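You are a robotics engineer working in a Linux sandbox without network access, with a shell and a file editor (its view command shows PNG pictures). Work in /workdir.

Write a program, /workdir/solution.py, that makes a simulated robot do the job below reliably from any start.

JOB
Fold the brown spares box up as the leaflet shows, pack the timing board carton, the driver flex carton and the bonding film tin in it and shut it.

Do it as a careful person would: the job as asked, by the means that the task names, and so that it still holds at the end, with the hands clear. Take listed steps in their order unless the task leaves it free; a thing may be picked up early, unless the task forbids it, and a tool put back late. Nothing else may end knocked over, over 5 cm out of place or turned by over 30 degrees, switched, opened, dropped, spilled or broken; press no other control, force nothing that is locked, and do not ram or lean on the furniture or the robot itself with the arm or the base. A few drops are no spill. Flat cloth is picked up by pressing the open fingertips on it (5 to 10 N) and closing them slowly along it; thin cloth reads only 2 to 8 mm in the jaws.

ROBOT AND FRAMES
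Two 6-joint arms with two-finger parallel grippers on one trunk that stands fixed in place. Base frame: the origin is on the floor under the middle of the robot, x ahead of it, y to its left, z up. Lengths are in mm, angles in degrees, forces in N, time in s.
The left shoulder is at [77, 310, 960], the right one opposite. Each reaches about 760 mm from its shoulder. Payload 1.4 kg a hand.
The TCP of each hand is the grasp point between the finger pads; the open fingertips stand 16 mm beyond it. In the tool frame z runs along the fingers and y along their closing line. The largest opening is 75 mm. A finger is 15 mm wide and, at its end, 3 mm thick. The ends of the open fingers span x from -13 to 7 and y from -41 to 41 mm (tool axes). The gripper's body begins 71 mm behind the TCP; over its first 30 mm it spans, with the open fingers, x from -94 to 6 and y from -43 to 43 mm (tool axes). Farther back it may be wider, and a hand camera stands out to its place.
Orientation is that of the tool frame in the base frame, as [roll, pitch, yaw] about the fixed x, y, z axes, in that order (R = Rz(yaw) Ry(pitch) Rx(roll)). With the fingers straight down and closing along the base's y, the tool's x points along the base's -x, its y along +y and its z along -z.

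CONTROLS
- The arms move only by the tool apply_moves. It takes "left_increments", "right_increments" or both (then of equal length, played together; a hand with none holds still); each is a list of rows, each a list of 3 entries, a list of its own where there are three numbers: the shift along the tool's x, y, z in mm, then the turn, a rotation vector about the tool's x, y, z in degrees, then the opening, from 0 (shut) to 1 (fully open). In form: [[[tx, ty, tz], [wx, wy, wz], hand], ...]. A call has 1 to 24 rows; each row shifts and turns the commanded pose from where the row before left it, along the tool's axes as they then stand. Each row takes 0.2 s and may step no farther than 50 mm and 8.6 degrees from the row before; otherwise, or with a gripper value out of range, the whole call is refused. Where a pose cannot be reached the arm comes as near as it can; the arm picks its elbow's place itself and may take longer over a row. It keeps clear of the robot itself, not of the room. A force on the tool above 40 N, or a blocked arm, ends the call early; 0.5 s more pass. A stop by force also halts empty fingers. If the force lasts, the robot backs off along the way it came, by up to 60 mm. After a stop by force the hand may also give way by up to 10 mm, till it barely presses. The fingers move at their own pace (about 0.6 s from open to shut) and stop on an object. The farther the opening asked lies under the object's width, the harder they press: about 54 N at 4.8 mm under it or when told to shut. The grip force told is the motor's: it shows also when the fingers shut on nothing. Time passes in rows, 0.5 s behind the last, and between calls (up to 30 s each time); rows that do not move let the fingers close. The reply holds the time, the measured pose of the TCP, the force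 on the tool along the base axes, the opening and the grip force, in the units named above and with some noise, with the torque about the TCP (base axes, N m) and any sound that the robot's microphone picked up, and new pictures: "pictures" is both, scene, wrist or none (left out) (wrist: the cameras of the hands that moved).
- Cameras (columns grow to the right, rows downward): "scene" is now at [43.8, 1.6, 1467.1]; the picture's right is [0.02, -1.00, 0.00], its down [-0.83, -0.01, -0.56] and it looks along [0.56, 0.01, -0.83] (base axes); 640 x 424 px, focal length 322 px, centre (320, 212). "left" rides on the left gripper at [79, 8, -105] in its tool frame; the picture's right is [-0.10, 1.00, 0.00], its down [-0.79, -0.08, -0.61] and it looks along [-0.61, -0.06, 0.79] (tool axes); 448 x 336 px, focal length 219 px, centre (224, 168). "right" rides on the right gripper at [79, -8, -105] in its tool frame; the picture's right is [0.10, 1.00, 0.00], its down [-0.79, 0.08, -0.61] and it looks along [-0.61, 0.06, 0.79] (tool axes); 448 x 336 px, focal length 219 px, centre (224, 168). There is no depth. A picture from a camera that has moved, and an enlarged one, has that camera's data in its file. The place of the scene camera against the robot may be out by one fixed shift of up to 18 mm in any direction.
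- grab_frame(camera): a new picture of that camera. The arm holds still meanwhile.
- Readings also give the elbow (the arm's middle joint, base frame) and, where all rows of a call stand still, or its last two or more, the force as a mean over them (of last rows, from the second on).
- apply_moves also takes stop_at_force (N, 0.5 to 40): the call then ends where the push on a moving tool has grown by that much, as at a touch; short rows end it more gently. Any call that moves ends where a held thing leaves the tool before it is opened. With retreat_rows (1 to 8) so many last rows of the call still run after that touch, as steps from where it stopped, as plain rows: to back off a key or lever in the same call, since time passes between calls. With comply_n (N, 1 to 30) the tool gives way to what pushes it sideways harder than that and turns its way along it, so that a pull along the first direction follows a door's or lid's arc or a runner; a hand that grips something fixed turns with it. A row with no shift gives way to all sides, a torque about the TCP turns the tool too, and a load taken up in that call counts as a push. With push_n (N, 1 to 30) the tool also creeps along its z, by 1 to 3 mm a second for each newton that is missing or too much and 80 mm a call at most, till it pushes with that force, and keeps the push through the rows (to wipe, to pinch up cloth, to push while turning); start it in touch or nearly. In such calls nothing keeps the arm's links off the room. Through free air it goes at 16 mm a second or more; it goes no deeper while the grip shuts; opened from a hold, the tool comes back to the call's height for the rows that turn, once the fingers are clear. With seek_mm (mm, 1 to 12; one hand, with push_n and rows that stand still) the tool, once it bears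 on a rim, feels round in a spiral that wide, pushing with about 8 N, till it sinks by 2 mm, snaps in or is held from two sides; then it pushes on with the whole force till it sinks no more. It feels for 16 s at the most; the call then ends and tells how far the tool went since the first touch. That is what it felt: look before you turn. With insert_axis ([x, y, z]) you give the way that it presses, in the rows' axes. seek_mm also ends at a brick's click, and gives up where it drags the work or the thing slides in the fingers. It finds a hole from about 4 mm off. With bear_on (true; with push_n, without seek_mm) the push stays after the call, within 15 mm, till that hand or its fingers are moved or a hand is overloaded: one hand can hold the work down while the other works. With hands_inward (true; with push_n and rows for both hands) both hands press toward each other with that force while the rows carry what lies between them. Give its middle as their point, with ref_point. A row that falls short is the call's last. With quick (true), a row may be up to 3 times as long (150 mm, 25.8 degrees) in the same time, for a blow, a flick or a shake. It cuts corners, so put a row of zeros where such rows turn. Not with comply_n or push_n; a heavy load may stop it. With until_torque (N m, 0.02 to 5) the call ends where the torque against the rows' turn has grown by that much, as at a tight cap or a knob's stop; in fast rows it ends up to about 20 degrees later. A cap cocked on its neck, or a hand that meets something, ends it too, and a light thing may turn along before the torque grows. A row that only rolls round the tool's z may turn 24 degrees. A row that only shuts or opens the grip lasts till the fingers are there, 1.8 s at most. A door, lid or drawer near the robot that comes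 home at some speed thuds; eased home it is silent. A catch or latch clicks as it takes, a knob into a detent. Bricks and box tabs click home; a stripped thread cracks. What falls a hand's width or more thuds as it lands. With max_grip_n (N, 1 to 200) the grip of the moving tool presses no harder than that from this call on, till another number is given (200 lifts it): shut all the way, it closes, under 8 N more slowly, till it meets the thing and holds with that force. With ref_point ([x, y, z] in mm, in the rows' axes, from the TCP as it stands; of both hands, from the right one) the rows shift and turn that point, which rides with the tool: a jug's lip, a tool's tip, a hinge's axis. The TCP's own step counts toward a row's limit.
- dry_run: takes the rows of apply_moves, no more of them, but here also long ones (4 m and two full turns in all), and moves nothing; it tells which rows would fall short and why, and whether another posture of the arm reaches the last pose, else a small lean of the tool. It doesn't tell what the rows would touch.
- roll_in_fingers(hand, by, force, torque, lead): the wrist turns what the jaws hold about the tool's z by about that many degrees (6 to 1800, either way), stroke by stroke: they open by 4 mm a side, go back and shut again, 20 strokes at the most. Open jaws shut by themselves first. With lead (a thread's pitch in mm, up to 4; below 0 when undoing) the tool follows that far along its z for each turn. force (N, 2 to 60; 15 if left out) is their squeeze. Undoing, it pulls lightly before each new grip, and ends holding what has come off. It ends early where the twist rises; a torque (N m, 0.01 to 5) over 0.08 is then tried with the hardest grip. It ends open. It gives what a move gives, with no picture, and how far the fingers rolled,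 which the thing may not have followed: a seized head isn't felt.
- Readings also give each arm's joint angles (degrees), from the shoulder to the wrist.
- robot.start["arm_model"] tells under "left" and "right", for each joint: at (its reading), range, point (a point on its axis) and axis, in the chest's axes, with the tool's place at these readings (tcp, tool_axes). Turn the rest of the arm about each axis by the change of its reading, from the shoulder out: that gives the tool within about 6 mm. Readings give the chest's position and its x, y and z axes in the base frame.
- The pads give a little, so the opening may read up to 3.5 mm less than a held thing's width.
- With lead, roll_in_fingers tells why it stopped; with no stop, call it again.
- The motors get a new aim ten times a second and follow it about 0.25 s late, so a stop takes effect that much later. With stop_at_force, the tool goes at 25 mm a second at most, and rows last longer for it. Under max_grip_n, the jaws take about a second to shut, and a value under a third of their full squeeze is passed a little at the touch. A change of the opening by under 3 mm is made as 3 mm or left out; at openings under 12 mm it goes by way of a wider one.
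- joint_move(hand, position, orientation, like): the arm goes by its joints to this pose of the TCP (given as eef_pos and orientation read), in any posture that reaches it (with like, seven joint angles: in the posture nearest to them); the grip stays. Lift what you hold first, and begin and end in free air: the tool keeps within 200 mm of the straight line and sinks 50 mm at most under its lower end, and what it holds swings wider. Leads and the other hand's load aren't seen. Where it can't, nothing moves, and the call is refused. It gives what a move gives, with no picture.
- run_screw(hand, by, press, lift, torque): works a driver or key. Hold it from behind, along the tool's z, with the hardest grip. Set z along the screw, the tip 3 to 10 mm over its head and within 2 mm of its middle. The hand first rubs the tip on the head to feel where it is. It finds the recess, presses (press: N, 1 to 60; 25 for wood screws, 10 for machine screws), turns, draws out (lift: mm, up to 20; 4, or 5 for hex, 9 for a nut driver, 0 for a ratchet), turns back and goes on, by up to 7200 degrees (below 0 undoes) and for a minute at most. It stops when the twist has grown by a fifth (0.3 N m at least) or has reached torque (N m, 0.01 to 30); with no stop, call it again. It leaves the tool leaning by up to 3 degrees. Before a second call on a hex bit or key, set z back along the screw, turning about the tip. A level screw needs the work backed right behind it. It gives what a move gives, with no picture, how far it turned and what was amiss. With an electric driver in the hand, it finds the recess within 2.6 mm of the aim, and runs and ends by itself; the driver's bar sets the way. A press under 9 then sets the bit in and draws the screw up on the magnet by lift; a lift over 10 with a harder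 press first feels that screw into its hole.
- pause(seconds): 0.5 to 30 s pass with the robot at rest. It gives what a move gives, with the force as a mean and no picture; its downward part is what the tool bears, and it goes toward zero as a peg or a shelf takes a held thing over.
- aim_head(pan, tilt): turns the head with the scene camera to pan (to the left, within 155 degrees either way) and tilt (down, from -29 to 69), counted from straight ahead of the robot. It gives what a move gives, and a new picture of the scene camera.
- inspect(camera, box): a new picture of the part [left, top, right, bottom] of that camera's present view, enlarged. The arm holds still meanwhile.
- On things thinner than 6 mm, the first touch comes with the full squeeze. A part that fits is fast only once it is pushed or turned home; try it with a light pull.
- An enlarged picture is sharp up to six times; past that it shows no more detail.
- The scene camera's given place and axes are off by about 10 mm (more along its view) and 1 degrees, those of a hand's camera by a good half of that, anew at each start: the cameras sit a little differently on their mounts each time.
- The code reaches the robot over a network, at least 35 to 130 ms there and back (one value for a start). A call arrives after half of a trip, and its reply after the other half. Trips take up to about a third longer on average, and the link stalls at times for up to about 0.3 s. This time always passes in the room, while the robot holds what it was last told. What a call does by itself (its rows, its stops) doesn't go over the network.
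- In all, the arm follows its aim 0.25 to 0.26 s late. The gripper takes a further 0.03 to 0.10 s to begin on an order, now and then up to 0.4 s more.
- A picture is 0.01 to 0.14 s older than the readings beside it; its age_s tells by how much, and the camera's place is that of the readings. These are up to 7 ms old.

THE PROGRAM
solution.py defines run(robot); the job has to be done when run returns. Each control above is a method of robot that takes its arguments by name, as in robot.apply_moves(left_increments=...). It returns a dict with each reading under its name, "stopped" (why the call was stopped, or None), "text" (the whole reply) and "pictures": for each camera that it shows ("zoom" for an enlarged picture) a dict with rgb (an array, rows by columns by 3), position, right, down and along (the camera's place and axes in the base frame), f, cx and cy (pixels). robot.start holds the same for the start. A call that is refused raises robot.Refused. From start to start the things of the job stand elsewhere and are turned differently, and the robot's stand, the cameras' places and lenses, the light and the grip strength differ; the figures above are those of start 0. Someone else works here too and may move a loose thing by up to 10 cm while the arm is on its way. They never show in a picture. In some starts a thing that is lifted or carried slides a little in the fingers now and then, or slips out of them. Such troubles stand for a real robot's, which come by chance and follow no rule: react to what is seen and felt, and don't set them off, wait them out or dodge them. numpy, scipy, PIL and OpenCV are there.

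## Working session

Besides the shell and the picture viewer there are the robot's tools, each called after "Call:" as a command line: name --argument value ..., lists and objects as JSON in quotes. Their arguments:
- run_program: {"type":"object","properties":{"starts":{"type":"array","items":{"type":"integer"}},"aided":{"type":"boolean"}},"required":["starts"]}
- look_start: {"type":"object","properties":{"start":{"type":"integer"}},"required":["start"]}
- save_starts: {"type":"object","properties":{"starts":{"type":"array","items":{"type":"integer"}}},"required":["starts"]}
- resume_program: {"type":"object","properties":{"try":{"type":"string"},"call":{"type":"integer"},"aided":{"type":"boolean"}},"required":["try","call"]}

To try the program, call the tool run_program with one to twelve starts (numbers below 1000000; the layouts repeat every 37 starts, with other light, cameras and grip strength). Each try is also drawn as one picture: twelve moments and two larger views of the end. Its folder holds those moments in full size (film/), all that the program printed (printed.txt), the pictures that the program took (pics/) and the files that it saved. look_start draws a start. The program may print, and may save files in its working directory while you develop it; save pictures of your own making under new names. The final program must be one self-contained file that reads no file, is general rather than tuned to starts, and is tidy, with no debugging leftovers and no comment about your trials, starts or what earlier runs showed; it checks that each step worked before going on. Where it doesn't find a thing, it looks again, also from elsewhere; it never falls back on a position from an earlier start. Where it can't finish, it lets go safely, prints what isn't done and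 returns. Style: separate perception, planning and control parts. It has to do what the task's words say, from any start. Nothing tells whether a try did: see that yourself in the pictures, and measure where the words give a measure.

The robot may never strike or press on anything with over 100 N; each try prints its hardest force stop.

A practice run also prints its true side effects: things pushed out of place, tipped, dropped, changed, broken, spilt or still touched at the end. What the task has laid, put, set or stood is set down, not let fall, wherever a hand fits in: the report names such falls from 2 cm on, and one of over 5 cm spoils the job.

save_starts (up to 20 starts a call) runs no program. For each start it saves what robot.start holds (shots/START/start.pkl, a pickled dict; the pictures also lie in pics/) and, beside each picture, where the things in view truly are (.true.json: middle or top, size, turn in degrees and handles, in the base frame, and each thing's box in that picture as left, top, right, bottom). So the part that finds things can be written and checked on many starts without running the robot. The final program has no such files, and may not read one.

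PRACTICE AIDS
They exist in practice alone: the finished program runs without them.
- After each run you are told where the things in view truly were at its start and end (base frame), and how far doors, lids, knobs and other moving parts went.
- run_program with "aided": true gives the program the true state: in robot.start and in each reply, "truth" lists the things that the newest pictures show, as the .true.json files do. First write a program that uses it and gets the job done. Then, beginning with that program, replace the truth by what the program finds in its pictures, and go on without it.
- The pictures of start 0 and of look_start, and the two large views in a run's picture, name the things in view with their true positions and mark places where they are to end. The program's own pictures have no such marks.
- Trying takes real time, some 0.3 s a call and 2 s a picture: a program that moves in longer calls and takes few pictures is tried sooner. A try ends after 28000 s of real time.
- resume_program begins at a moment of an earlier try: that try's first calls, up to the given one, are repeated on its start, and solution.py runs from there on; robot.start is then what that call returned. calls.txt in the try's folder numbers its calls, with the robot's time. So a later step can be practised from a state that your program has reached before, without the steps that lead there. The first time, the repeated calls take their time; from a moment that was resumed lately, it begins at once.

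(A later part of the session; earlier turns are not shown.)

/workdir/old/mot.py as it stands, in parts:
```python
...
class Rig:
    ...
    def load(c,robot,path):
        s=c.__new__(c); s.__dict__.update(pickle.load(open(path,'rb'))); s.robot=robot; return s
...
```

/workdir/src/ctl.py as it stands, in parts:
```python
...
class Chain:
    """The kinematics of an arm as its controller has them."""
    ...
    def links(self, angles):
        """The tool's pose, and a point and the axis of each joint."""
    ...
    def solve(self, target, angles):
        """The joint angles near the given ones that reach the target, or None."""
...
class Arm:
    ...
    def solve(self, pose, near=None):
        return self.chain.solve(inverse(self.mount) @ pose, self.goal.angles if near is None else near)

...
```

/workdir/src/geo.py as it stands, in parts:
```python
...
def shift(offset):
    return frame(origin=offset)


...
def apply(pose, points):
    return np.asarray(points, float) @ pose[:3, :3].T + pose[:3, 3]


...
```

View /workdir/tmp/a.png

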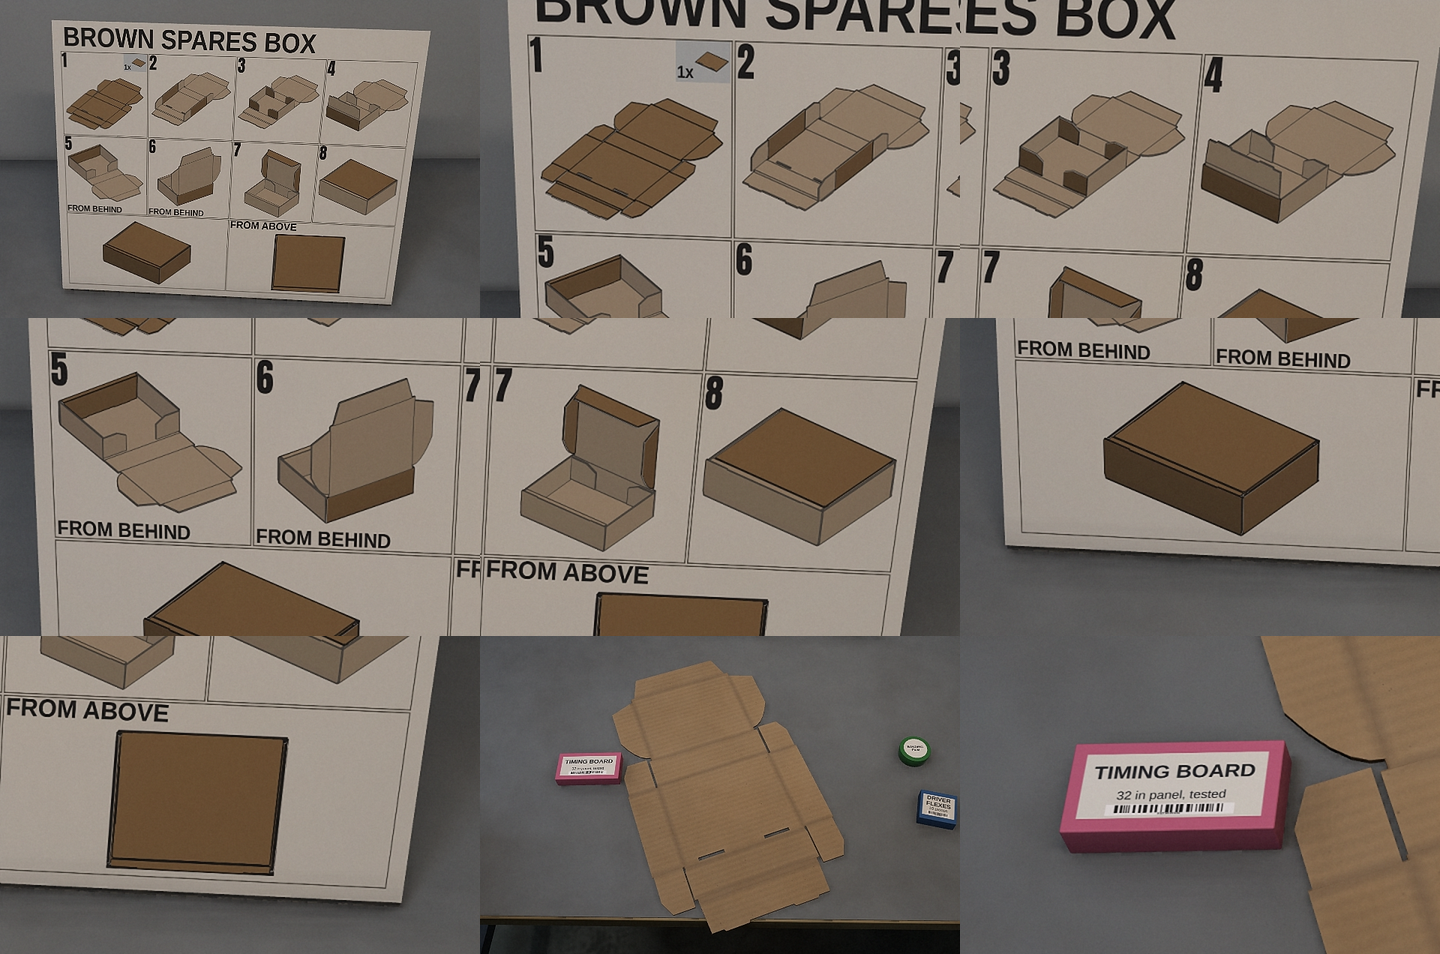

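```bash
cd /workdir; cat dev/e11.py; python3 -c "
import pickle
d=pickle.load(open('runs/026_start12/dry.pkl','rb')); print(type(d),len(d)); print(d[:3] if isinstance(d,list) else list(d.items())[:3])
s=pickle.load(open('shots/12/start.pkl','rb'))
import pprint; pprint.pprint(s['arm_model']['right'],width=200,compact=True)
" | cut -c1-900; grep -n -i -m3 "out of reach" runs/02*/text.txt | cut -c1-900
```

```text
from h import *
import re
def run(robot):
    j=begin(robot,'021_start12/std'); g=j.rig; s=RIGHT; a=j.arms[s]; out=[]
    j.go({s:tool_at(upright(-X),np.array([400,-150,860.]))})
    now=a.chain.pose(a.command)
    for y in (-250,-120,0,100):
      for hd in (0,35,-45,-90,90):
        line=[]
        for lean,ld in ((0,0),(20,0),(40,0),(30,90),(-25,0)):
            R=rot(rot(Z,ld)@-Y,lean)@upright(rot(Z,hd)@-X)
            Ts=[tool_at(R,np.array([x,y,745.])) for x in np.arange(380,150,-10)]
            rows=[[t[:3].tolist(),t[3:].tolist(),0] for t in [twist_of(inverse(p)@q) for p,q in zip([now]+Ts,Ts)]]
            t=robot.dry_run(right_increments=rows)['text']
            m=re.search(r'row (\d+): ([^;)]*)',t)
            line.append(f'{380-10*(int(m.group(1))-1)}:{m.group(2)[-9:]}' if m else 'ok'); out.append((y,hd,lean,ld,Ts,t))
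        print(y,hd,line)
    print(out[6][-1]); pickle.dump(out,open('dry.pkl','wb'))
<class 'list'> 100
[(-250, 0, 0, 0, [array([[  -1. ,    0. ,    0. ,  380.5],
       [   0. ,    1. ,    0. , -250. ],
       [   0. ,    0. ,   -1. ,  761. ],
       [   0. ,    0. ,    0. ,    1. ]]), array([[  -1. ,    0. ,    0. ,  370.5],
       [   0. ,    1. ,    0. , -250. ],
       [   0. ,    0. ,   -1. ,  761. ],
       [   0. ,    0. ,    0. ,    1. ]]), array([[  -1. ,    0. ,    0. ,  360.5],
       [   0. ,    1. ,    0. , -250. ],
       [   0. ,    0. ,   -1. ,  761. ],
       [   0. ,    0. ,    0. ,    1. ]]), array([[  -1. ,    0. ,    0. ,  350.5],
       [   0. ,    1. ,    0. , -250. ],
       [   0. ,    0. ,   -1. ,  761. ],
       [   0. ,    0. ,    0. ,    1. ]]), array([[  -1. ,    0. ,    0. ,  340.5],
       [   0. ,    1. ,    0. , -250. ],
       [   0. ,    0. ,   -1. ,  761. ],
       [   0. ,    0. ,    0. ,    1. ]]), array([[  -1. ,    0. ,    0. ,  330.5],
       [   0. ,    1. ,    0. , -250. ],
       [   0. ,    0. ,   -1. ,  761. ],
       [   0. ,    0. ,    0. ,    1. ]]), array([[  -1. ,    0. ,    0. ,  320.5],
       [   0. ,    1. ,    0. , -250. ],
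       [   0. ,    0. ,   -1. ,  761. ],
       [   0. ,    0. ,    0. ,    1. ]]), array([[  -1. ,    0. ,    0. ,  310.5],
       [   0. ,    1. ,    0. , -250. ],
       [   0. ,    0. ,   -1. ,  761. ],
       [   0. ,    0. ,    0. ,    1. ]]), array([[  -1. ,    0. ,    0. ,  300.5],
       [   0. ,    1. ,    0. , -250. ],
       [   0. ,    0. ,   -1. ,  761. ],
       [   0. ,    0. ,    0. ,    1. ]]), array([[  -1. ,    0. ,    0. ,  290.5],
       [   0. ,    1. ,    0. , -250. ],
       [   0. ,    0. ,   -1. ,  761. ],
       [   0. ,    0. ,    0. ,    1. ]]), array([[  -1. ,    0. ,    0. ,  280.5],
       [   0. ,    1. ,    0. , -250. ],
       [   0. ,    0. ,   -1. ,  761. ],
       [   0. ,    0. ,    0. ,    1. ]]), array([[  -1. ,    0. ,    0. ,  270.5],
       [   0. ,    1. ,    0. , -250. ],
       [   0. ,    0. ,   -1. ,  761. ],
       [   0. ,    0. ,    0. ,    1. ]]), array([[  -1. ,    0. ,    0. ,  260.5],
       [   0. ,    1. ,    0. , -250. ],
       [   0. ,    0. ,   -1. ,  761. ],
       [   0. ,    0. ,    0. ,    1. ]]), array([[  -1. ,    0. ,    0. ,  250.5],
       [   0. ,    1. ,    0. , -250. ],
       [   0. ,    0. ,   -1. ,  761. ],
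       [   0. ,    0. ,    0. ,    1. ]]), array([[  -1. ,    0. ,    0. ,  240.5],
       [   0. ,    1. ,    0. , -250. ],
       [   0. ,    0. ,   -1. ,  761. ],
       [   0. ,    0. ,    0. ,    1. ]]), array([[  -1. ,    0. ,    0. ,  230.5],
       [   0. ,    1. ,    0. , -250. ],
       [   0. ,    0. ,   -1. ,  761. ],
       [   0. ,    0. ,    0. ,    1. ]]), array([[  -1. ,    0. ,    0. ,  220.5],
       [   0. ,    1. ,    0. , -250. ],
       [   0. ,    0. ,   -1. ,  761. ],
       [   0. ,    0. ,    0. ,    1. ]]), array([[  -1. ,    0. ,    0. ,  210.5],
       [   0. ,    1. ,    0. , -250. ],
       [   0. ,    0. ,   -1. ,  761. ],
       [   0. ,    0. ,    0. ,    1. ]]), array([[  -1. ,    0. ,    0. ,  200.5],
       [   0. ,    1. ,    0. , -250. ],
       [   0. ,    0. ,   -1. ,  761. ],
       [   0. ,    0. ,    0. ,    1. ]]), array([[  -1. ,    0. ,    0. ,  190.5],
       [   0. ,    1. ,    0. , -250. ],
       [   0. ,    0. ,   -1. ,  761. ],
       [   0. ,    0. ,    0. ,    1. ]]), array([[  -1. ,    0. ,    0. ,  180.5],
       [   0. ,    1. ,    0. , -250. ],
       [   0. ,    0. ,   -1. ,  761. ],
       [   0. ,    0. ,    0. ,    1. ]]), array([[  -1. ,    0. ,    0. ,  170.5],
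       [   0. ,    1. ,    0. , -250. ],
       [   0. ,    0. ,   -1. ,  761. ],
       [   0. ,    0. ,    0. ,    1. ]]), array([[  -1. ,    0. ,    0. ,  160.5],
       [   0. ,    1. ,    0. , -250. ],
       [   0. ,    0. ,   -1. ,  761. ],
       [   0. ,    0. ,    0. ,    1. ]])], "right hand would fall short: row 20, 21, 22, 23 (row 20: the arm would meet the robot's body; short by 13.0 mm and 0.0 degrees; no clear posture reaches the last pose from here; it does with the tool turned by [0.0, 30.0, 0.0] degrees about the base axes)"), (-250, 0, 20, 0, [array([[-9.39692621e-01,  0.00000000e+00,  3.42020143e-01,
         3.74997524e+02],
       [ 0.00000000e+00,  1.00000000e+00,  0.00000000e+00,
        -2.50000000e+02],
       [-3.42020143e-01,  0.00000000e+00, -9.39692621e-01,
         7.60206092e+02],
       [ 0.00000000e+00,  0.00000000e+00,  0.00000000e+00,
         1.00000000e+00]]), array([[-9.39692621e-01,  0.00000000e+00,  3.42020143e-01,
         3.64997524e+02],
       [ 0.00000000e+00,  1.00000000e+00,  0.00000000e+00,
        -2.50000000e+02],
       [-3.42020143e-01,  0.00000000e+00, -9.39692621e-01,
         7.60206092e+02],
       [ 0.00000000e+00,  0.00000000e+00,  0.00000000e+00,
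         1.00000000e+00]]), array([[-9.39692621e-01,  0.00000000e+00,  3.42020143e-01,
         3.54997524e+02],
       [ 0.00000000e+00,  1.00000000e+00,  0.00000000e+00,
        -2.50000000e+02],
       [-3.42020143e-01,  0.00000000e+00, -9.39692621e-01,
         7.60206092e+02],
       [ 0.00000000e+00,  0.00000000e+00,  0.00000000e+00,
         1.00000000e+00]]), array([[-9.39692621e-01,  0.00000000e+00,  3.42020143e-01,
         3.44997524e+02],
       [ 0.00000000e+00,  1.00000000e+00,  0.00000000e+00,
        -2.50000000e+02],
       [-3.42020143e-01,  0.00000000e+00, -9.39692621e-01,
         7.60206092e+02],
       [ 0.00000000e+00,  0.00000000e+00,  0.00000000e+00,
         1.00000000e+00]]), array([[-9.39692621e-01,  0.00000000e+00,  3.42020143e-01,
         3.34997524e+02],
       [ 0.00000000e+00,  1.00000000e+00,  0.00000000e+00,
        -2.50000000e+02],
       [-3.42020143e-01,  0.00000000e+00, -9.39692621e-01,
         7.60206092e+02],
       [ 0.00000000e+00,  0.00000000e+00,  0.00000000e+00,
         1.00000000e+00]]), array([[-9.39692621e-01,  0.00000000e+00,  3.42020143e-01,
         3.24997524e+02],
       [ 0.00000000e+00,  1.00000000e+00,  0.00000000e+00,
        -2.50000000e+02],
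       [-3.42020143e-01,  0.00000000e+00, -9.39692621e-01,
         7.60206092e+02],
       [ 0.00000000e+00,  0.00000000e+00,  0.00000000e+00,
         1.00000000e+00]]), array([[-9.39692621e-01,  0.00000000e+00,  3.42020143e-01,
         3.14997524e+02],
       [ 0.00000000e+00,  1.00000000e+00,  0.00000000e+00,
        -2.50000000e+02],
       [-3.42020143e-01,  0.00000000e+00, -9.39692621e-01,
         7.60206092e+02],
       [ 0.00000000e+00,  0.00000000e+00,  0.00000000e+00,
         1.00000000e+00]]), array([[-9.39692621e-01,  0.00000000e+00,  3.42020143e-01,
         3.04997524e+02],
       [ 0.00000000e+00,  1.00000000e+00,  0.00000000e+00,
        -2.50000000e+02],
       [-3.42020143e-01,  0.00000000e+00, -9.39692621e-01,
         7.60206092e+02],
       [ 0.00000000e+00,  0.00000000e+00,  0.00000000e+00,
         1.00000000e+00]]), array([[-9.39692621e-01,  0.00000000e+00,  3.42020143e-01,
         2.94997524e+02],
       [ 0.00000000e+00,  1.00000000e+00,  0.00000000e+00,
        -2.50000000e+02],
       [-3.42020143e-01,  0.00000000e+00, -9.39692621e-01,
         7.60206092e+02],
       [ 0.00000000e+00,  0.00000000e+00,  0.00000000e+00,
         1.00000000e+00]]), array([[-9.39692621e-01,  0.00000000e+00,  3.42020143e-01,
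         2.84997524e+02],
       [ 0.00000000e+00,  1.00000000e+00,  0.00000000e+00,
        -2.50000000e+02],
       [-3.42020143e-01,  0.00000000e+00, -9.39692621e-01,
         7.60206092e+02],
       [ 0.00000000e+00,  0.00000000e+00,  0.00000000e+00,
         1.00000000e+00]]), array([[-9.39692621e-01,  0.00000000e+00,  3.42020143e-01,
         2.74997524e+02],
       [ 0.00000000e+00,  1.00000000e+00,  0.00000000e+00,
        -2.50000000e+02],
       [-3.42020143e-01,  0.00000000e+00, -9.39692621e-01,
         7.60206092e+02],
       [ 0.00000000e+00,  0.00000000e+00,  0.00000000e+00,
         1.00000000e+00]]), array([[-9.39692621e-01,  0.00000000e+00,  3.42020143e-01,
         2.64997524e+02],
       [ 0.00000000e+00,  1.00000000e+00,  0.00000000e+00,
        -2.50000000e+02],
       [-3.42020143e-01,  0.00000000e+00, -9.39692621e-01,
         7.60206092e+02],
       [ 0.00000000e+00,  0.00000000e+00,  0.00000000e+00,
         1.00000000e+00]]), array([[-9.39692621e-01,  0.00000000e+00,  3.42020143e-01,
         2.54997524e+02],
       [ 0.00000000e+00,  1.00000000e+00,  0.00000000e+00,
        -2.50000000e+02],
       [-3.42020143e-01,  0.00000000e+00, -9.39692621e-01,
         7.60206092e+02],
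       [ 0.00000000e+00,  0.00000000e+00,  0.00000000e+00,
         1.00000000e+00]]), array([[-9.39692621e-01,  0.00000000e+00,  3.42020143e-01,
         2.44997524e+02],
       [ 0.00000000e+00,  1.00000000e+00,  0.00000000e+00,
        -2.50000000e+02],
       [-3.42020143e-01,  0.00000000e+00, -9.39692621e-01,
         7.60206092e+02],
       [ 0.00000000e+00,  0.00000000e+00,  0.00000000e+00,
         1.00000000e+00]]), array([[-9.39692621e-01,  0.00000000e+00,  3.42020143e-01,
         2.34997524e+02],
       [ 0.00000000e+00,  1.00000000e+00,  0.00000000e+00,
        -2.50000000e+02],
       [-3.42020143e-01,  0.00000000e+00, -9.39692621e-01,
         7.60206092e+02],
       [ 0.00000000e+00,  0.00000000e+00,  0.00000000e+00,
         1.00000000e+00]]), array([[-9.39692621e-01,  0.00000000e+00,  3.42020143e-01,
         2.24997524e+02],
       [ 0.00000000e+00,  1.00000000e+00,  0.00000000e+00,
        -2.50000000e+02],
       [-3.42020143e-01,  0.00000000e+00, -9.39692621e-01,
         7.60206092e+02],
       [ 0.00000000e+00,  0.00000000e+00,  0.00000000e+00,
         1.00000000e+00]]), array([[-9.39692621e-01,  0.00000000e+00,  3.42020143e-01,
         2.14997524e+02],
       [ 0.00000000e+00,  1.00000000e+00,  0.00000000e+00,
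        -2.50000000e+02],
       [-3.42020143e-01,  0.00000000e+00, -9.39692621e-01,
         7.60206092e+02],
       [ 0.00000000e+00,  0.00000000e+00,  0.00000000e+00,
         1.00000000e+00]]), array([[-9.39692621e-01,  0.00000000e+00,  3.42020143e-01,
         2.04997524e+02],
       [ 0.00000000e+00,  1.00000000e+00,  0.00000000e+00,
        -2.50000000e+02],
       [-3.42020143e-01,  0.00000000e+00, -9.39692621e-01,
         7.60206092e+02],
       [ 0.00000000e+00,  0.00000000e+00,  0.00000000e+00,
         1.00000000e+00]]), array([[-9.39692621e-01,  0.00000000e+00,  3.42020143e-01,
         1.94997524e+02],
       [ 0.00000000e+00,  1.00000000e+00,  0.00000000e+00,
        -2.50000000e+02],
       [-3.42020143e-01,  0.00000000e+00, -9.39692621e-01,
         7.60206092e+02],
       [ 0.00000000e+00,  0.00000000e+00,  0.00000000e+00,
         1.00000000e+00]]), array([[-9.39692621e-01,  0.00000000e+00,  3.42020143e-01,
         1.84997524e+02],
       [ 0.00000000e+00,  1.00000000e+00,  0.00000000e+00,
        -2.50000000e+02],
       [-3.42020143e-01,  0.00000000e+00, -9.39692621e-01,
         7.60206092e+02],
       [ 0.00000000e+00,  0.00000000e+00,  0.00000000e+00,
         1.00000000e+00]]), array([[-9.39692621e-01,  0.00000000e+00,  3.42020143e-01,
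         1.74997524e+02],
       [ 0.00000000e+00,  1.00000000e+00,  0.00000000e+00,
        -2.50000000e+02],
       [-3.42020143e-01,  0.00000000e+00, -9.39692621e-01,
         7.60206092e+02],
       [ 0.00000000e+00,  0.00000000e+00,  0.00000000e+00,
         1.00000000e+00]]), array([[-9.39692621e-01,  0.00000000e+00,  3.42020143e-01,
         1.64997524e+02],
       [ 0.00000000e+00,  1.00000000e+00,  0.00000000e+00,
        -2.50000000e+02],
       [-3.42020143e-01,  0.00000000e+00, -9.39692621e-01,
         7.60206092e+02],
       [ 0.00000000e+00,  0.00000000e+00,  0.00000000e+00,
         1.00000000e+00]]), array([[-9.39692621e-01,  0.00000000e+00,  3.42020143e-01,
         1.54997524e+02],
       [ 0.00000000e+00,  1.00000000e+00,  0.00000000e+00,
        -2.50000000e+02],
       [-3.42020143e-01,  0.00000000e+00, -9.39692621e-01,
         7.60206092e+02],
       [ 0.00000000e+00,  0.00000000e+00,  0.00000000e+00,
         1.00000000e+00]])], "right hand would fall short: row 9, 10, 11, 12, 13, 14, 15, 16, 17, 18, 19, 20, 21, 22, 23 (row 9: the arm would meet the robot's body; short by 7.0 mm and 0.0 degrees; no clear posture reaches the last pose from here)"), (-250, 0, 40, 0, [array([[-7.66044443e-01,  0.00000000e+00,  6.42787610e-01,
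         3.70098420e+02],
       [ 0.00000000e+00,  1.00000000e+00,  0.00000000e+00,
        -2.50000000e+02],
       [-6.42787610e-01,  0.00000000e+00, -7.66044443e-01,
         7.57578105e+02],
       [ 0.00000000e+00,  0.00000000e+00,  0.00000000e+00,
         1.00000000e+00]]), array([[-7.66044443e-01,  0.00000000e+00,  6.42787610e-01,
         3.60098420e+02],
       [ 0.00000000e+00,  1.00000000e+00,  0.00000000e+00,
        -2.50000000e+02],
       [-6.42787610e-01,  0.00000000e+00, -7.66044443e-01,
         7.57578105e+02],
       [ 0.00000000e+00,  0.00000000e+00,  0.00000000e+00,
         1.00000000e+00]]), array([[-7.66044443e-01,  0.00000000e+00,  6.42787610e-01,
         3.50098420e+02],
       [ 0.00000000e+00,  1.00000000e+00,  0.00000000e+00,
        -2.50000000e+02],
       [-6.42787610e-01,  0.00000000e+00, -7.66044443e-01,
         7.57578105e+02],
       [ 0.00000000e+00,  0.00000000e+00,  0.00000000e+00,
         1.00000000e+00]]), array([[-7.66044443e-01,  0.00000000e+00,  6.42787610e-01,
         3.40098420e+02],
       [ 0.00000000e+00,  1.00000000e+00,  0.00000000e+00,
        -2.50000000e+02],
       [-6.42787610e-01,  0.00000000e+00, -7.66044443e-01,
         7.57578105e+02],
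       [ 0.00000000e+00,  0.00000000e+00,  0.00000000e+00,
         1.00000000e+00]]), array([[-7.66044443e-01,  0.00000000e+00,  6.42787610e-01,
         3.30098420e+02],
       [ 0.00000000e+00,  1.00000000e+00,  0.00000000e+00,
        -2.50000000e+02],
       [-6.42787610e-01,  0.00000000e+00, -7.66044443e-01,
         7.57578105e+02],
       [ 0.00000000e+00,  0.00000000e+00,  0.00000000e+00,
         1.00000000e+00]]), array([[-7.66044443e-01,  0.00000000e+00,  6.42787610e-01,
         3.20098420e+02],
       [ 0.00000000e+00,  1.00000000e+00,  0.00000000e+00,
        -2.50000000e+02],
       [-6.42787610e-01,  0.00000000e+00, -7.66044443e-01,
         7.57578105e+02],
       [ 0.00000000e+00,  0.00000000e+00,  0.00000000e+00,
         1.00000000e+00]]), array([[-7.66044443e-01,  0.00000000e+00,  6.42787610e-01,
         3.10098420e+02],
       [ 0.00000000e+00,  1.00000000e+00,  0.00000000e+00,
        -2.50000000e+02],
       [-6.42787610e-01,  0.00000000e+00, -7.66044443e-01,
         7.57578105e+02],
       [ 0.00000000e+00,  0.00000000e+00,  0.00000000e+00,
         1.00000000e+00]]), array([[-7.66044443e-01,  0.00000000e+00,  6.42787610e-01,
         3.00098420e+02],
       [ 0.00000000e+00,  1.00000000e+00,  0.00000000e+00,
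        -2.50000000e+02],
       [-6.42787610e-01,  0.00000000e+00, -7.66044443e-01,
         7.57578105e+02],
       [ 0.00000000e+00,  0.00000000e+00,  0.00000000e+00,
         1.00000000e+00]]), array([[-7.66044443e-01,  0.00000000e+00,  6.42787610e-01,
         2.90098420e+02],
       [ 0.00000000e+00,  1.00000000e+00,  0.00000000e+00,
        -2.50000000e+02],
       [-6.42787610e-01,  0.00000000e+00, -7.66044443e-01,
         7.57578105e+02],
       [ 0.00000000e+00,  0.00000000e+00,  0.00000000e+00,
         1.00000000e+00]]), array([[-7.66044443e-01,  0.00000000e+00,  6.42787610e-01,
         2.80098420e+02],
       [ 0.00000000e+00,  1.00000000e+00,  0.00000000e+00,
        -2.50000000e+02],
       [-6.42787610e-01,  0.00000000e+00, -7.66044443e-01,
         7.57578105e+02],
       [ 0.00000000e+00,  0.00000000e+00,  0.00000000e+00,
         1.00000000e+00]]), array([[-7.66044443e-01,  0.00000000e+00,  6.42787610e-01,
         2.70098420e+02],
       [ 0.00000000e+00,  1.00000000e+00,  0.00000000e+00,
        -2.50000000e+02],
       [-6.42787610e-01,  0.00000000e+00, -7.66044443e-01,
         7.57578105e+02],
       [ 0.00000000e+00,  0.00000000e+00,  0.00000000e+00,
         1.00000000e+00]]), array([[-7.66044443e-01,  0.00000000e+00,  6.42787610e-01,
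         2.60098420e+02],
       [ 0.00000000e+00,  1.00000000e+00,  0.00000000e+00,
        -2.50000000e+02],
       [-6.42787610e-01,  0.00000000e+00, -7.66044443e-01,
         7.57578105e+02],
       [ 0.00000000e+00,  0.00000000e+00,  0.00000000e+00,
         1.00000000e+00]]), array([[-7.66044443e-01,  0.00000000e+00,  6.42787610e-01,
         2.50098420e+02],
       [ 0.00000000e+00,  1.00000000e+00,  0.00000000e+00,
        -2.50000000e+02],
       [-6.42787610e-01,  0.00000000e+00, -7.66044443e-01,
         7.57578105e+02],
       [ 0.00000000e+00,  0.00000000e+00,  0.00000000e+00,
         1.00000000e+00]]), array([[-7.66044443e-01,  0.00000000e+00,  6.42787610e-01,
         2.40098420e+02],
       [ 0.00000000e+00,  1.00000000e+00,  0.00000000e+00,
        -2.50000000e+02],
       [-6.42787610e-01,  0.00000000e+00, -7.66044443e-01,
         7.57578105e+02],
       [ 0.00000000e+00,  0.00000000e+00,  0.00000000e+00,
         1.00000000e+00]]), array([[-7.66044443e-01,  0.00000000e+00,  6.42787610e-01,
         2.30098420e+02],
       [ 0.00000000e+00,  1.00000000e+00,  0.00000000e+00,
        -2.50000000e+02],
       [-6.42787610e-01,  0.00000000e+00, -7.66044443e-01,
         7.57578105e+02],
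       [ 0.00000000e+00,  0.00000000e+00,  0.00000000e+00,
         1.00000000e+00]]), array([[-7.66044443e-01,  0.00000000e+00,  6.42787610e-01,
         2.20098420e+02],
       [ 0.00000000e+00,  1.00000000e+00,  0.00000000e+00,
        -2.50000000e+02],
       [-6.42787610e-01,  0.00000000e+00, -7.66044443e-01,
         7.57578105e+02],
       [ 0.00000000e+00,  0.00000000e+00,  0.00000000e+00,
         1.00000000e+00]]), array([[-7.66044443e-01,  0.00000000e+00,  6.42787610e-01,
         2.10098420e+02],
       [ 0.00000000e+00,  1.00000000e+00,  0.00000000e+00,
        -2.50000000e+02],
       [-6.42787610e-01,  0.00000000e+00, -7.66044443e-01,
         7.57578105e+02],
       [ 0.00000000e+00,  0.00000000e+00,  0.00000000e+00,
         1.00000000e+00]]), array([[-7.66044443e-01,  0.00000000e+00,  6.42787610e-01,
         2.00098420e+02],
       [ 0.00000000e+00,  1.00000000e+00,  0.00000000e+00,
        -2.50000000e+02],
       [-6.42787610e-01,  0.00000000e+00, -7.66044443e-01,
         7.57578105e+02],
       [ 0.00000000e+00,  0.00000000e+00,  0.00000000e+00,
         1.00000000e+00]]), array([[-7.66044443e-01,  0.00000000e+00,  6.42787610e-01,
         1.90098420e+02],
       [ 0.00000000e+00,  1.00000000e+00,  0.00000000e+00,
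        -2.50000000e+02],
       [-6.42787610e-01,  0.00000000e+00, -7.66044443e-01,
         7.57578105e+02],
       [ 0.00000000e+00,  0.00000000e+00,  0.00000000e+00,
         1.00000000e+00]]), array([[-7.66044443e-01,  0.00000000e+00,  6.42787610e-01,
         1.80098420e+02],
       [ 0.00000000e+00,  1.00000000e+00,  0.00000000e+00,
        -2.50000000e+02],
       [-6.42787610e-01,  0.00000000e+00, -7.66044443e-01,
         7.57578105e+02],
       [ 0.00000000e+00,  0.00000000e+00,  0.00000000e+00,
         1.00000000e+00]]), array([[-7.66044443e-01,  0.00000000e+00,  6.42787610e-01,
         1.70098420e+02],
       [ 0.00000000e+00,  1.00000000e+00,  0.00000000e+00,
        -2.50000000e+02],
       [-6.42787610e-01,  0.00000000e+00, -7.66044443e-01,
         7.57578105e+02],
       [ 0.00000000e+00,  0.00000000e+00,  0.00000000e+00,
         1.00000000e+00]]), array([[-7.66044443e-01,  0.00000000e+00,  6.42787610e-01,
         1.60098420e+02],
       [ 0.00000000e+00,  1.00000000e+00,  0.00000000e+00,
        -2.50000000e+02],
       [-6.42787610e-01,  0.00000000e+00, -7.66044443e-01,
         7.57578105e+02],
       [ 0.00000000e+00,  0.00000000e+00,  0.00000000e+00,
         1.00000000e+00]]), array([[-7.66044443e-01,  0.00000000e+00,  6.42787610e-01,
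         1.50098420e+02],
       [ 0.00000000e+00,  1.00000000e+00,  0.00000000e+00,
        -2.50000000e+02],
       [-6.42787610e-01,  0.00000000e+00, -7.66044443e-01,
         7.57578105e+02],
       [ 0.00000000e+00,  0.00000000e+00,  0.00000000e+00,
         1.00000000e+00]])], "right hand would fall short: row 7, 8, 9, 10, 11, 12, 13, 14, 15, 16, 17, 18, 19, 20, 21, 22, 23 (row 7: the arm would meet the robot's body; short by 10.0 mm and 0.0 degrees; no clear posture reaches the last pose from here)")]
{'at': [-36.22, 4.74, 0.0, 98.88, 76.4, 90.42, -35.9],
 'axis': [[0.0, 0.0, 1.0], [0.5908, 0.8068, 0.0], [0.0, 0.0, 0.0], [0.5908, 0.8068, 0.0], [0.5908, 0.8068, 0.0], [-0.8068, 0.5908, 0.0004], [-0.0047, -0.0057, -1.0]],
 'point': [[60.0, -300.0, -40.9], [76.2, -311.8, 0.0], [76.2, -311.8, 0.0], [93.7, -324.7, 263.1], [297.2, -473.7, 263.7], [329.1, -497.1, 189.7], [297.0, -473.9, 154.4]],
 'range': [[-148.0, 173.0], [-88.0, 118.0], [0.0, 0.0], [2.0, 175.0], [-88.0, 88.0], [2.0, 178.0], [-118.0, 118.0]],
 'slides': [False, False, False, False, False, False, False],
 'tcp': [252.4, -474.4, 23.6],
 'tool_axes': [[-1.0, 0.0055, 0.0047], [0.0055, 1.0, -0.0057], [-0.0047, -0.0057, -1.0]]}
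runs/025_start12/text.txt:134:right hand out of reach, approached as far as the arm can: row 7 (row 7: the arm would meet the robot's body; short by 6.0 mm and 0.0 degrees)
```

```bash
cd /workdir; cat > dev/t10.py <<'EOF'
import sys,pickle,re; sys.path.insert(0,'/workdir/src')
from ctl import *
np.set_printoptions(precision=1,suppress=True,linewidth=200)
d=pickle.load(open('runs/026_start12/dry.pkl','rb')); s=pickle.load(open('shots/12/start.pkl','rb')); c=Chain(s,'right')
B=[];OK=[]
for y,hd,lean,ld,Ts,t in d:
    m=re.search(r'row (\d+): ([^;)]*)',t)
    if m and 'body' in m.group(2) and int(m.group(1))>1:
        k=int(m.group(1))-1; T=shift([5,0,0])@Ts[k]; q=c.solve(T,c.zero)
        if q is not None: B.append((y,hd,lean,ld,T,c.links(q)[1]))
    elif not m: OK.append((y,hd,lean,ld,Ts[-1]))
print(len(B),len(OK))
for y,hd,lean,ld,T,P in B:
    if y in(-120,0): print(y,hd,lean,ld,'cam',apply(T,[79,-8,-105])[::2],'body',apply(T,[-44,0,-110])[::2],'w5',P[5][::2],'w4',P[4][::2],'w3',P[3][::2])
EOF
python3 dev/t10.py
```

```text
73 2
-120 0 0 0 cam [ 86.5 866. ] body [209.5 871. ] w5 [209.5 892. ] w4 [234.8 927.3] w3 [ 209.5 1001.3]
-120 0 20 0 cam [189.8 831.9] body [303.7 878.6] w5 [296.5 898.4] w4 [314.2 942.4] w3 [ 268.7 1002.7]
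-120 0 40 0 cam [187.1 787.2] body [278.1 870.1] w5 [264.6 886.2] w4 [266.1 933.5] w3 [214.9 976.8]
-120 0 30 90 cam [186.5 845.8] body [309.5 854.1] w5 [309.5 872.3] w4 [346.1 910.4] w3 [296.2 975.5]
-120 35 0 0 cam [145.3 866. ] body [241.5 871. ] w5 [241.4 892. ] w4 [267.6 927.3] w3 [ 241.4 1001.3]
-120 35 20 0 cam [187.5 838.3] body [276.2 875.9] w5 [269.  895.6] w4 [283.4 938.5] w3 [ 244.4 1000.5]
-120 35 40 0 cam [191.5 799.3] body [261.9 865. ] w5 [248.4 881. ] w4 [247.7 926.5] w3 [204.1 973.6]
-120 35 30 90 cam [185.3 824. ] body [281.5 866.9] w5 [281.4 885.1] w4 [315.7 925.6] w3 [264.9 987.3]
-120 35 -25 0 cam [172.  879.9] body [261.3 843.8] w5 [270.2 862.8] w4 [312.7 882. ] w3 [302.8 964.8]
-120 -45 0 0 cam [143.8 866. ] body [236.5 871. ] w5 [236.4 892. ] w4 [266.7 927.3] w3 [ 236.4 1001.3]
-120 -45 20 0 cam [186.1 837.8] body [271.5 874.2] w5 [264.3 893.9] w4 [282.3 938. ] w3 [236.  998.2]
-120 -45 40 0 cam [190.4 798.4] body [258.1 861.7] w5 [244.6 877.8] w4 [246.7 925.7] w3 [193.2 967.8]
-120 -45 30 90 cam [143.8 874.7] body [236.5 838.4] w5 [236.4 856.6] w4 [273.2 894.6] w3 [223.4 959.8]
-120 -45 -25 0 cam [180.7 880.5] body [266.8 845.9] w5 [275.6 864.9] w4 [321.6 882.5] w3 [313.2 965.8]
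-120 -90 30 90 cam [217. 889.] body [225.  831.9] w5 [225.  850.1] w4 [262.3 887.2] w3 [213.2 953.6]
-120 90 0 0 cam [233. 866.] body [225. 871.] w5 [225. 892.] w4 [248.5 927.3] w3 [ 225.  1001.3]
-120 90 20 0 cam [211.1 861.4] body [201.9 863.4] w5 [194.7 883.1] w4 [201.3 923.1] w3 [176.5 989.2]
-120 90 40 0 cam [223.4 842.8] body [214.  841.5] w5 [200.5 857.6] w4 [194.9 899.1] w3 [165.3 953.6]
-120 90 30 90 cam [233.  810.5] body [225.  876.4] w5 [225.  894.6] w4 [254.6 938.3] w3 [205.5 994.9]
-120 90 -25 0 cam [253.4 851.3] body [248.2 859.2] w5 [257.1 878.2] w4 [298.  898.2] w3 [287.5 980.7]
0 0 0 0 cam [ 86.5 866. ] body [209.5 871. ] w5 [209.5 892. ] w4 [227.1 927.3] w3 [ 209.5 1001.3]
0 0 20 0 cam [189.8 831.9] body [303.7 878.6] w5 [296.5 898.4] w4 [307.6 940. ] w3 [ 275.  1003.8]
0 0 40 0 cam [187.1 787.2] body [278.1 870.1] w5 [264.6 886.2] w4 [260.7 929.1] w3 [226.6 981.1]
0 0 30 90 cam [186.5 845.8] body [309.5 854.1] w5 [309.5 872.3] w4 [338.  916.7] w3 [289.7 972.3]
0 35 0 0 cam [145.3 866. ] body [241.5 871. ] w5 [241.4 892. ] w4 [260.7 927.3] w3 [ 241.4 1001.3]
0 35 20 0 cam [187.5 838.3] body [276.2 875.9] w5 [269.  895.6] w4 [277.  936.1] w3 [ 249.8 1001.5]
0 35 40 0 cam [191.5 799.3] body [261.9 865. ] w5 [248.4 881. ] w4 [242.5 922.2] w3 [213.8 977.2]
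0 35 30 90 cam [185.3 824. ] body [281.5 866.9] w5 [281.4 885.1] w4 [306.7 930.9] w3 [261.7 983.9]
0 -45 0 0 cam [143.8 866. ] body [236.5 871. ] w5 [236.5 892. ] w4 [258.2 927.3] w3 [ 236.4 1001.3]
0 -45 20 0 cam [186.1 837.8] body [271.5 874.2] w5 [264.3 893.9] w4 [274.7 935.3] w3 [243.3 999.5]
0 -45 40 0 cam [190.4 798.4] body [258.1 861.7] w5 [244.6 877.8] w4 [240.7 920.6] w3 [206.7 972.8]
0 -45 30 90 cam [143.8 874.7] body [236.5 838.4] w5 [236.5 856.6] w4 [262.  902.3] w3 [216.7 955.5]
0 -45 -25 0 cam [180.7 880.5] body [266.8 845.9] w5 [275.6 864.9] w4 [315.2 885.4] w3 [304.5 967.7]
0 90 0 0 cam [233. 866.] body [225. 871.] w5 [225. 892.] w4 [242.1 927.3] w3 [ 225.  1001.3]
0 90 20 0 cam [211.1 861.4] body [201.9 863.4] w5 [194.7 883.1] w4 [195.8 921.1] w3 [179.6 989.8]
0 90 40 0 cam [223.4 842.8] body [214.  841.5] w5 [200.5 857.6] w4 [190.2 895.1] w3 [171.5 956.1]
0 90 30 90 cam [233.  810.5] body [225.  876.4] w5 [225.  894.6] w4 [244.8 942.3] w3 [207.2 991.8]
```

```bash
cd /workdir; cat old/e8.py | cut -c1-220; cat dev/e10.py; sed -n 1,12p runs/025_start12/text.txt | cut -c1-400
```

```text
from mot import *
def run(robot):
    g=Rig(robot); B=g.box(); rng=np.random.default_rng(3); D=[]
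    for h,sg in (('left',1),('right',-1)):
        g.play(**{k:g.arm[k].line([frame(tool([0,0,-1],[-1,0,0]),[260,440*s,960])]) for k,s in (('left',1),('right',-1))})
        if h=='left':
            D.append(('scene',None,None,g.call('grab_frame',camera='scene')['pictures']['scene']))
        a=g.arm[h]; k=0
        while k<14:
            R=rot([0,0,1],rng.uniform(-90,50)*sg)@rot([1,0,0],rng.uniform(-35,35))@rot([0,1,0],rng.uniform(-25,30))@tool([0,0,-1],[-1,0,0])
            c=apply(B,[rng.uniform(-40,40),rng.uniform(-40,60),0]); 
            look=R@np.array([-0.4,0,.92])
            T=frame(R,c-look*rng.uniform(190,270)-R@[79,0,-105])
            q,e=a.chain.ik(T,a.goal)
            if e>.1 or apply(T,[[0,40,16],[0,-40,16],[-94,0,-71]])[:,2].min()<790 or T[1,3]*sg<-60 or (np.minimum(q-a.chain.lim[:,0],a.chain.lim[:,1]-q)<5).any(): continue
            qs=a.swing(q)
            if min(a.chain.fk(x)[2,3] for x in qs)<800: continue
            a.grip=75 if k%7 else (0 if k else 40)
            r=g.play(pictures='wrist',**{h:qs+[q]*2}); k+=1
            D.append((h,a.q.copy(),dict(T=read_pose(r,h),lead=a.lead.copy(),cmd=a.cmd.copy(),w=r[h+'_grip_width']),r['pictures'][h]))
    pickle.dump((robot.start,B,D),open('d.pkl','wb'))
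from h import *
def run(robot):
    j=begin(robot,'021_start12/std'); g=j.rig; j.table_edge=255
    for yaw in (-65,-90,-90):
        j.drag(frame(rot(Z,yaw),[395,0,j.table])); j.park(LEFT,RIGHT); print(j.find_blank_again(),j.box[:3,3],yaw_of(j.box),tbox())
    save('std')
--- 63
clock: 104.0
left_eef_pos: [562.3, 120.9, 805.8]
left_orientation: [179.5, 18.7, 160.9]
left_contact_force: [-0.4, -0.3, 1.3]
left_moment: [-0.01, 0.03, -0.03]
left_grip_width: 0.0
left_grip_force: 46.2
left_joint angles: [19.8, 60.3, 0.0, 53.4, 47.6, 90.7, 0.6]
left_elbow: [295.1, 216.1, 1091.0]
right_eef_pos: [473.0, -85.3, 785.1]
right_orientation: [177.9, 22.7, -152.3]
```

```bash
cd /workdir; cat old/e7.py | cut -c1-240; cat runs/014_start12/printed.txt | head -40 | cut -c1-200
```

```text
from mot import *
def lean(a): return rot([0,1,0],-a)@tool([0,0,-1],[0,-1,0])   # a>0: fingers point to +X
def run(robot):
    g=Rig.load(robot,'../012_start12/s3.pkl'); B=g.box(); L,Rr=g.arm['left'],g.arm['right']; Rb=B[:3,:3]
    g.press(right=Rb@[-3,0,-22])
    L.grip=0; tip=np.array([0.5,0,16]); L.pt=tip
    def rep(t):
        a=np.radians(g.angles().get('left side',0)); F=-Rb.T@g.force('left')
        print(t,apply(inv(B)@L.T,tip),'N,T',np.round([F[0]*np.cos(a)-F[2]*np.sin(a),F[0]*np.sin(a)+F[2]*np.cos(a)],1),g.angles())
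    def arc(th,r=31):
        c,s=np.cos(np.radians(th)),np.sin(np.radians(th))
        return B@at(lean(35 if th<110 else 35-(th-110)*.4),[-86.5+4-r*c-2*s,0,1.5+r*s-2*c],tip)
    g.move('left',[B@at(lean(35),[-140,0,14],tip),arc(25)],v=5);rep('')
    last=43
    for top in (80,110,135,155,180):
        for th in np.linspace(last,top,3)[1:]:
            c,s=np.cos(np.radians(th)),np.sin(np.radians(th))
            L.want=Rb@np.array([s,0,c])*2.5
            g.move('left',[arc(t) for t in np.linspace(last,th,5)],v=3);rep(round(th)); last=th
        L.want=np.zeros(3)
        g.move('left',[arc(t) for t in np.linspace(top,top*.5-20,8)],v=4);rep('off');last=top*.5-20
    g.call('pause',seconds=30);rep('30s')
    g.call('grab_frame',camera='left')
    g.save('s3')
 [-112.8   -0.3   12.6] N,T [1.2 0.8] {'left side': 43.3}
62 [-97.1  -2.3  26.8] N,T [-0.6  3.2] {'left side': 70.2}
80 [-93.1  -1.4  27.9] N,T [-1.3  3.4] {'left side': 78.5}
off [-114.1    0.6    9.7] N,T [ 0.3 -1.4] {'left side': 43.1}
65 [-96.3   0.3  30.3] N,T [-1.2  2.5] {'left side': 73.5}
110 [-81.    0.3  28.9] N,T [1.3 4.8] {'left side': 102.8}
off [-109.8    2.2   18.3] N,T [ 0.9 -1.4] {'left side': 53.1}
85 [-88.    1.1  29.9] N,T [-2.   3.5] {'left side': 89.5}
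135 [-72.9  -0.1  23.2] N,T [-2.1  4.8] {'left side': 124.7}
off [-106.6    2.1   24.2] N,T [ 0.5 -0.5] {'left side': 63.9}
101 [-79.4   0.4  30.3] N,T [-2.3  2.3] {'left side': 106.2}
155 [-71.8  -2.1  18.2] N,T [0.1 7.8] {'left front ear': -1.5, 'left side': 135.3, 'left back ear': -1.5}
off [-102.9   -0.6   26.3] N,T [ 0.1 -1.2] {'left front ear': -1.3, 'left side': 72.4, 'left back ear': -1.4}
119 [-72.7  -1.7  26.2] N,T [-2.3  1.9] {'left front ear': -1.3, 'left side': 120.9, 'left back ear': -1.4}
180 [-67.6  -3.2  19.6] N,T [ 4.3 10.2] {'left front ear': -12.4, 'left side': 140.5, 'left back ear': -12.4}
off [-97.1  -0.4  28.3] N,T [ 0.1 -0.1] {'left front ear': -1.1, 'left side': 79.8, 'left back ear': -1.1}
30s [-97.2   0.7  28.6] N,T [0.2 0.1] {'left front ear': -1.0, 'left side': 79.8, 'left back ear': -1.1}
saved s3 at call 36
```

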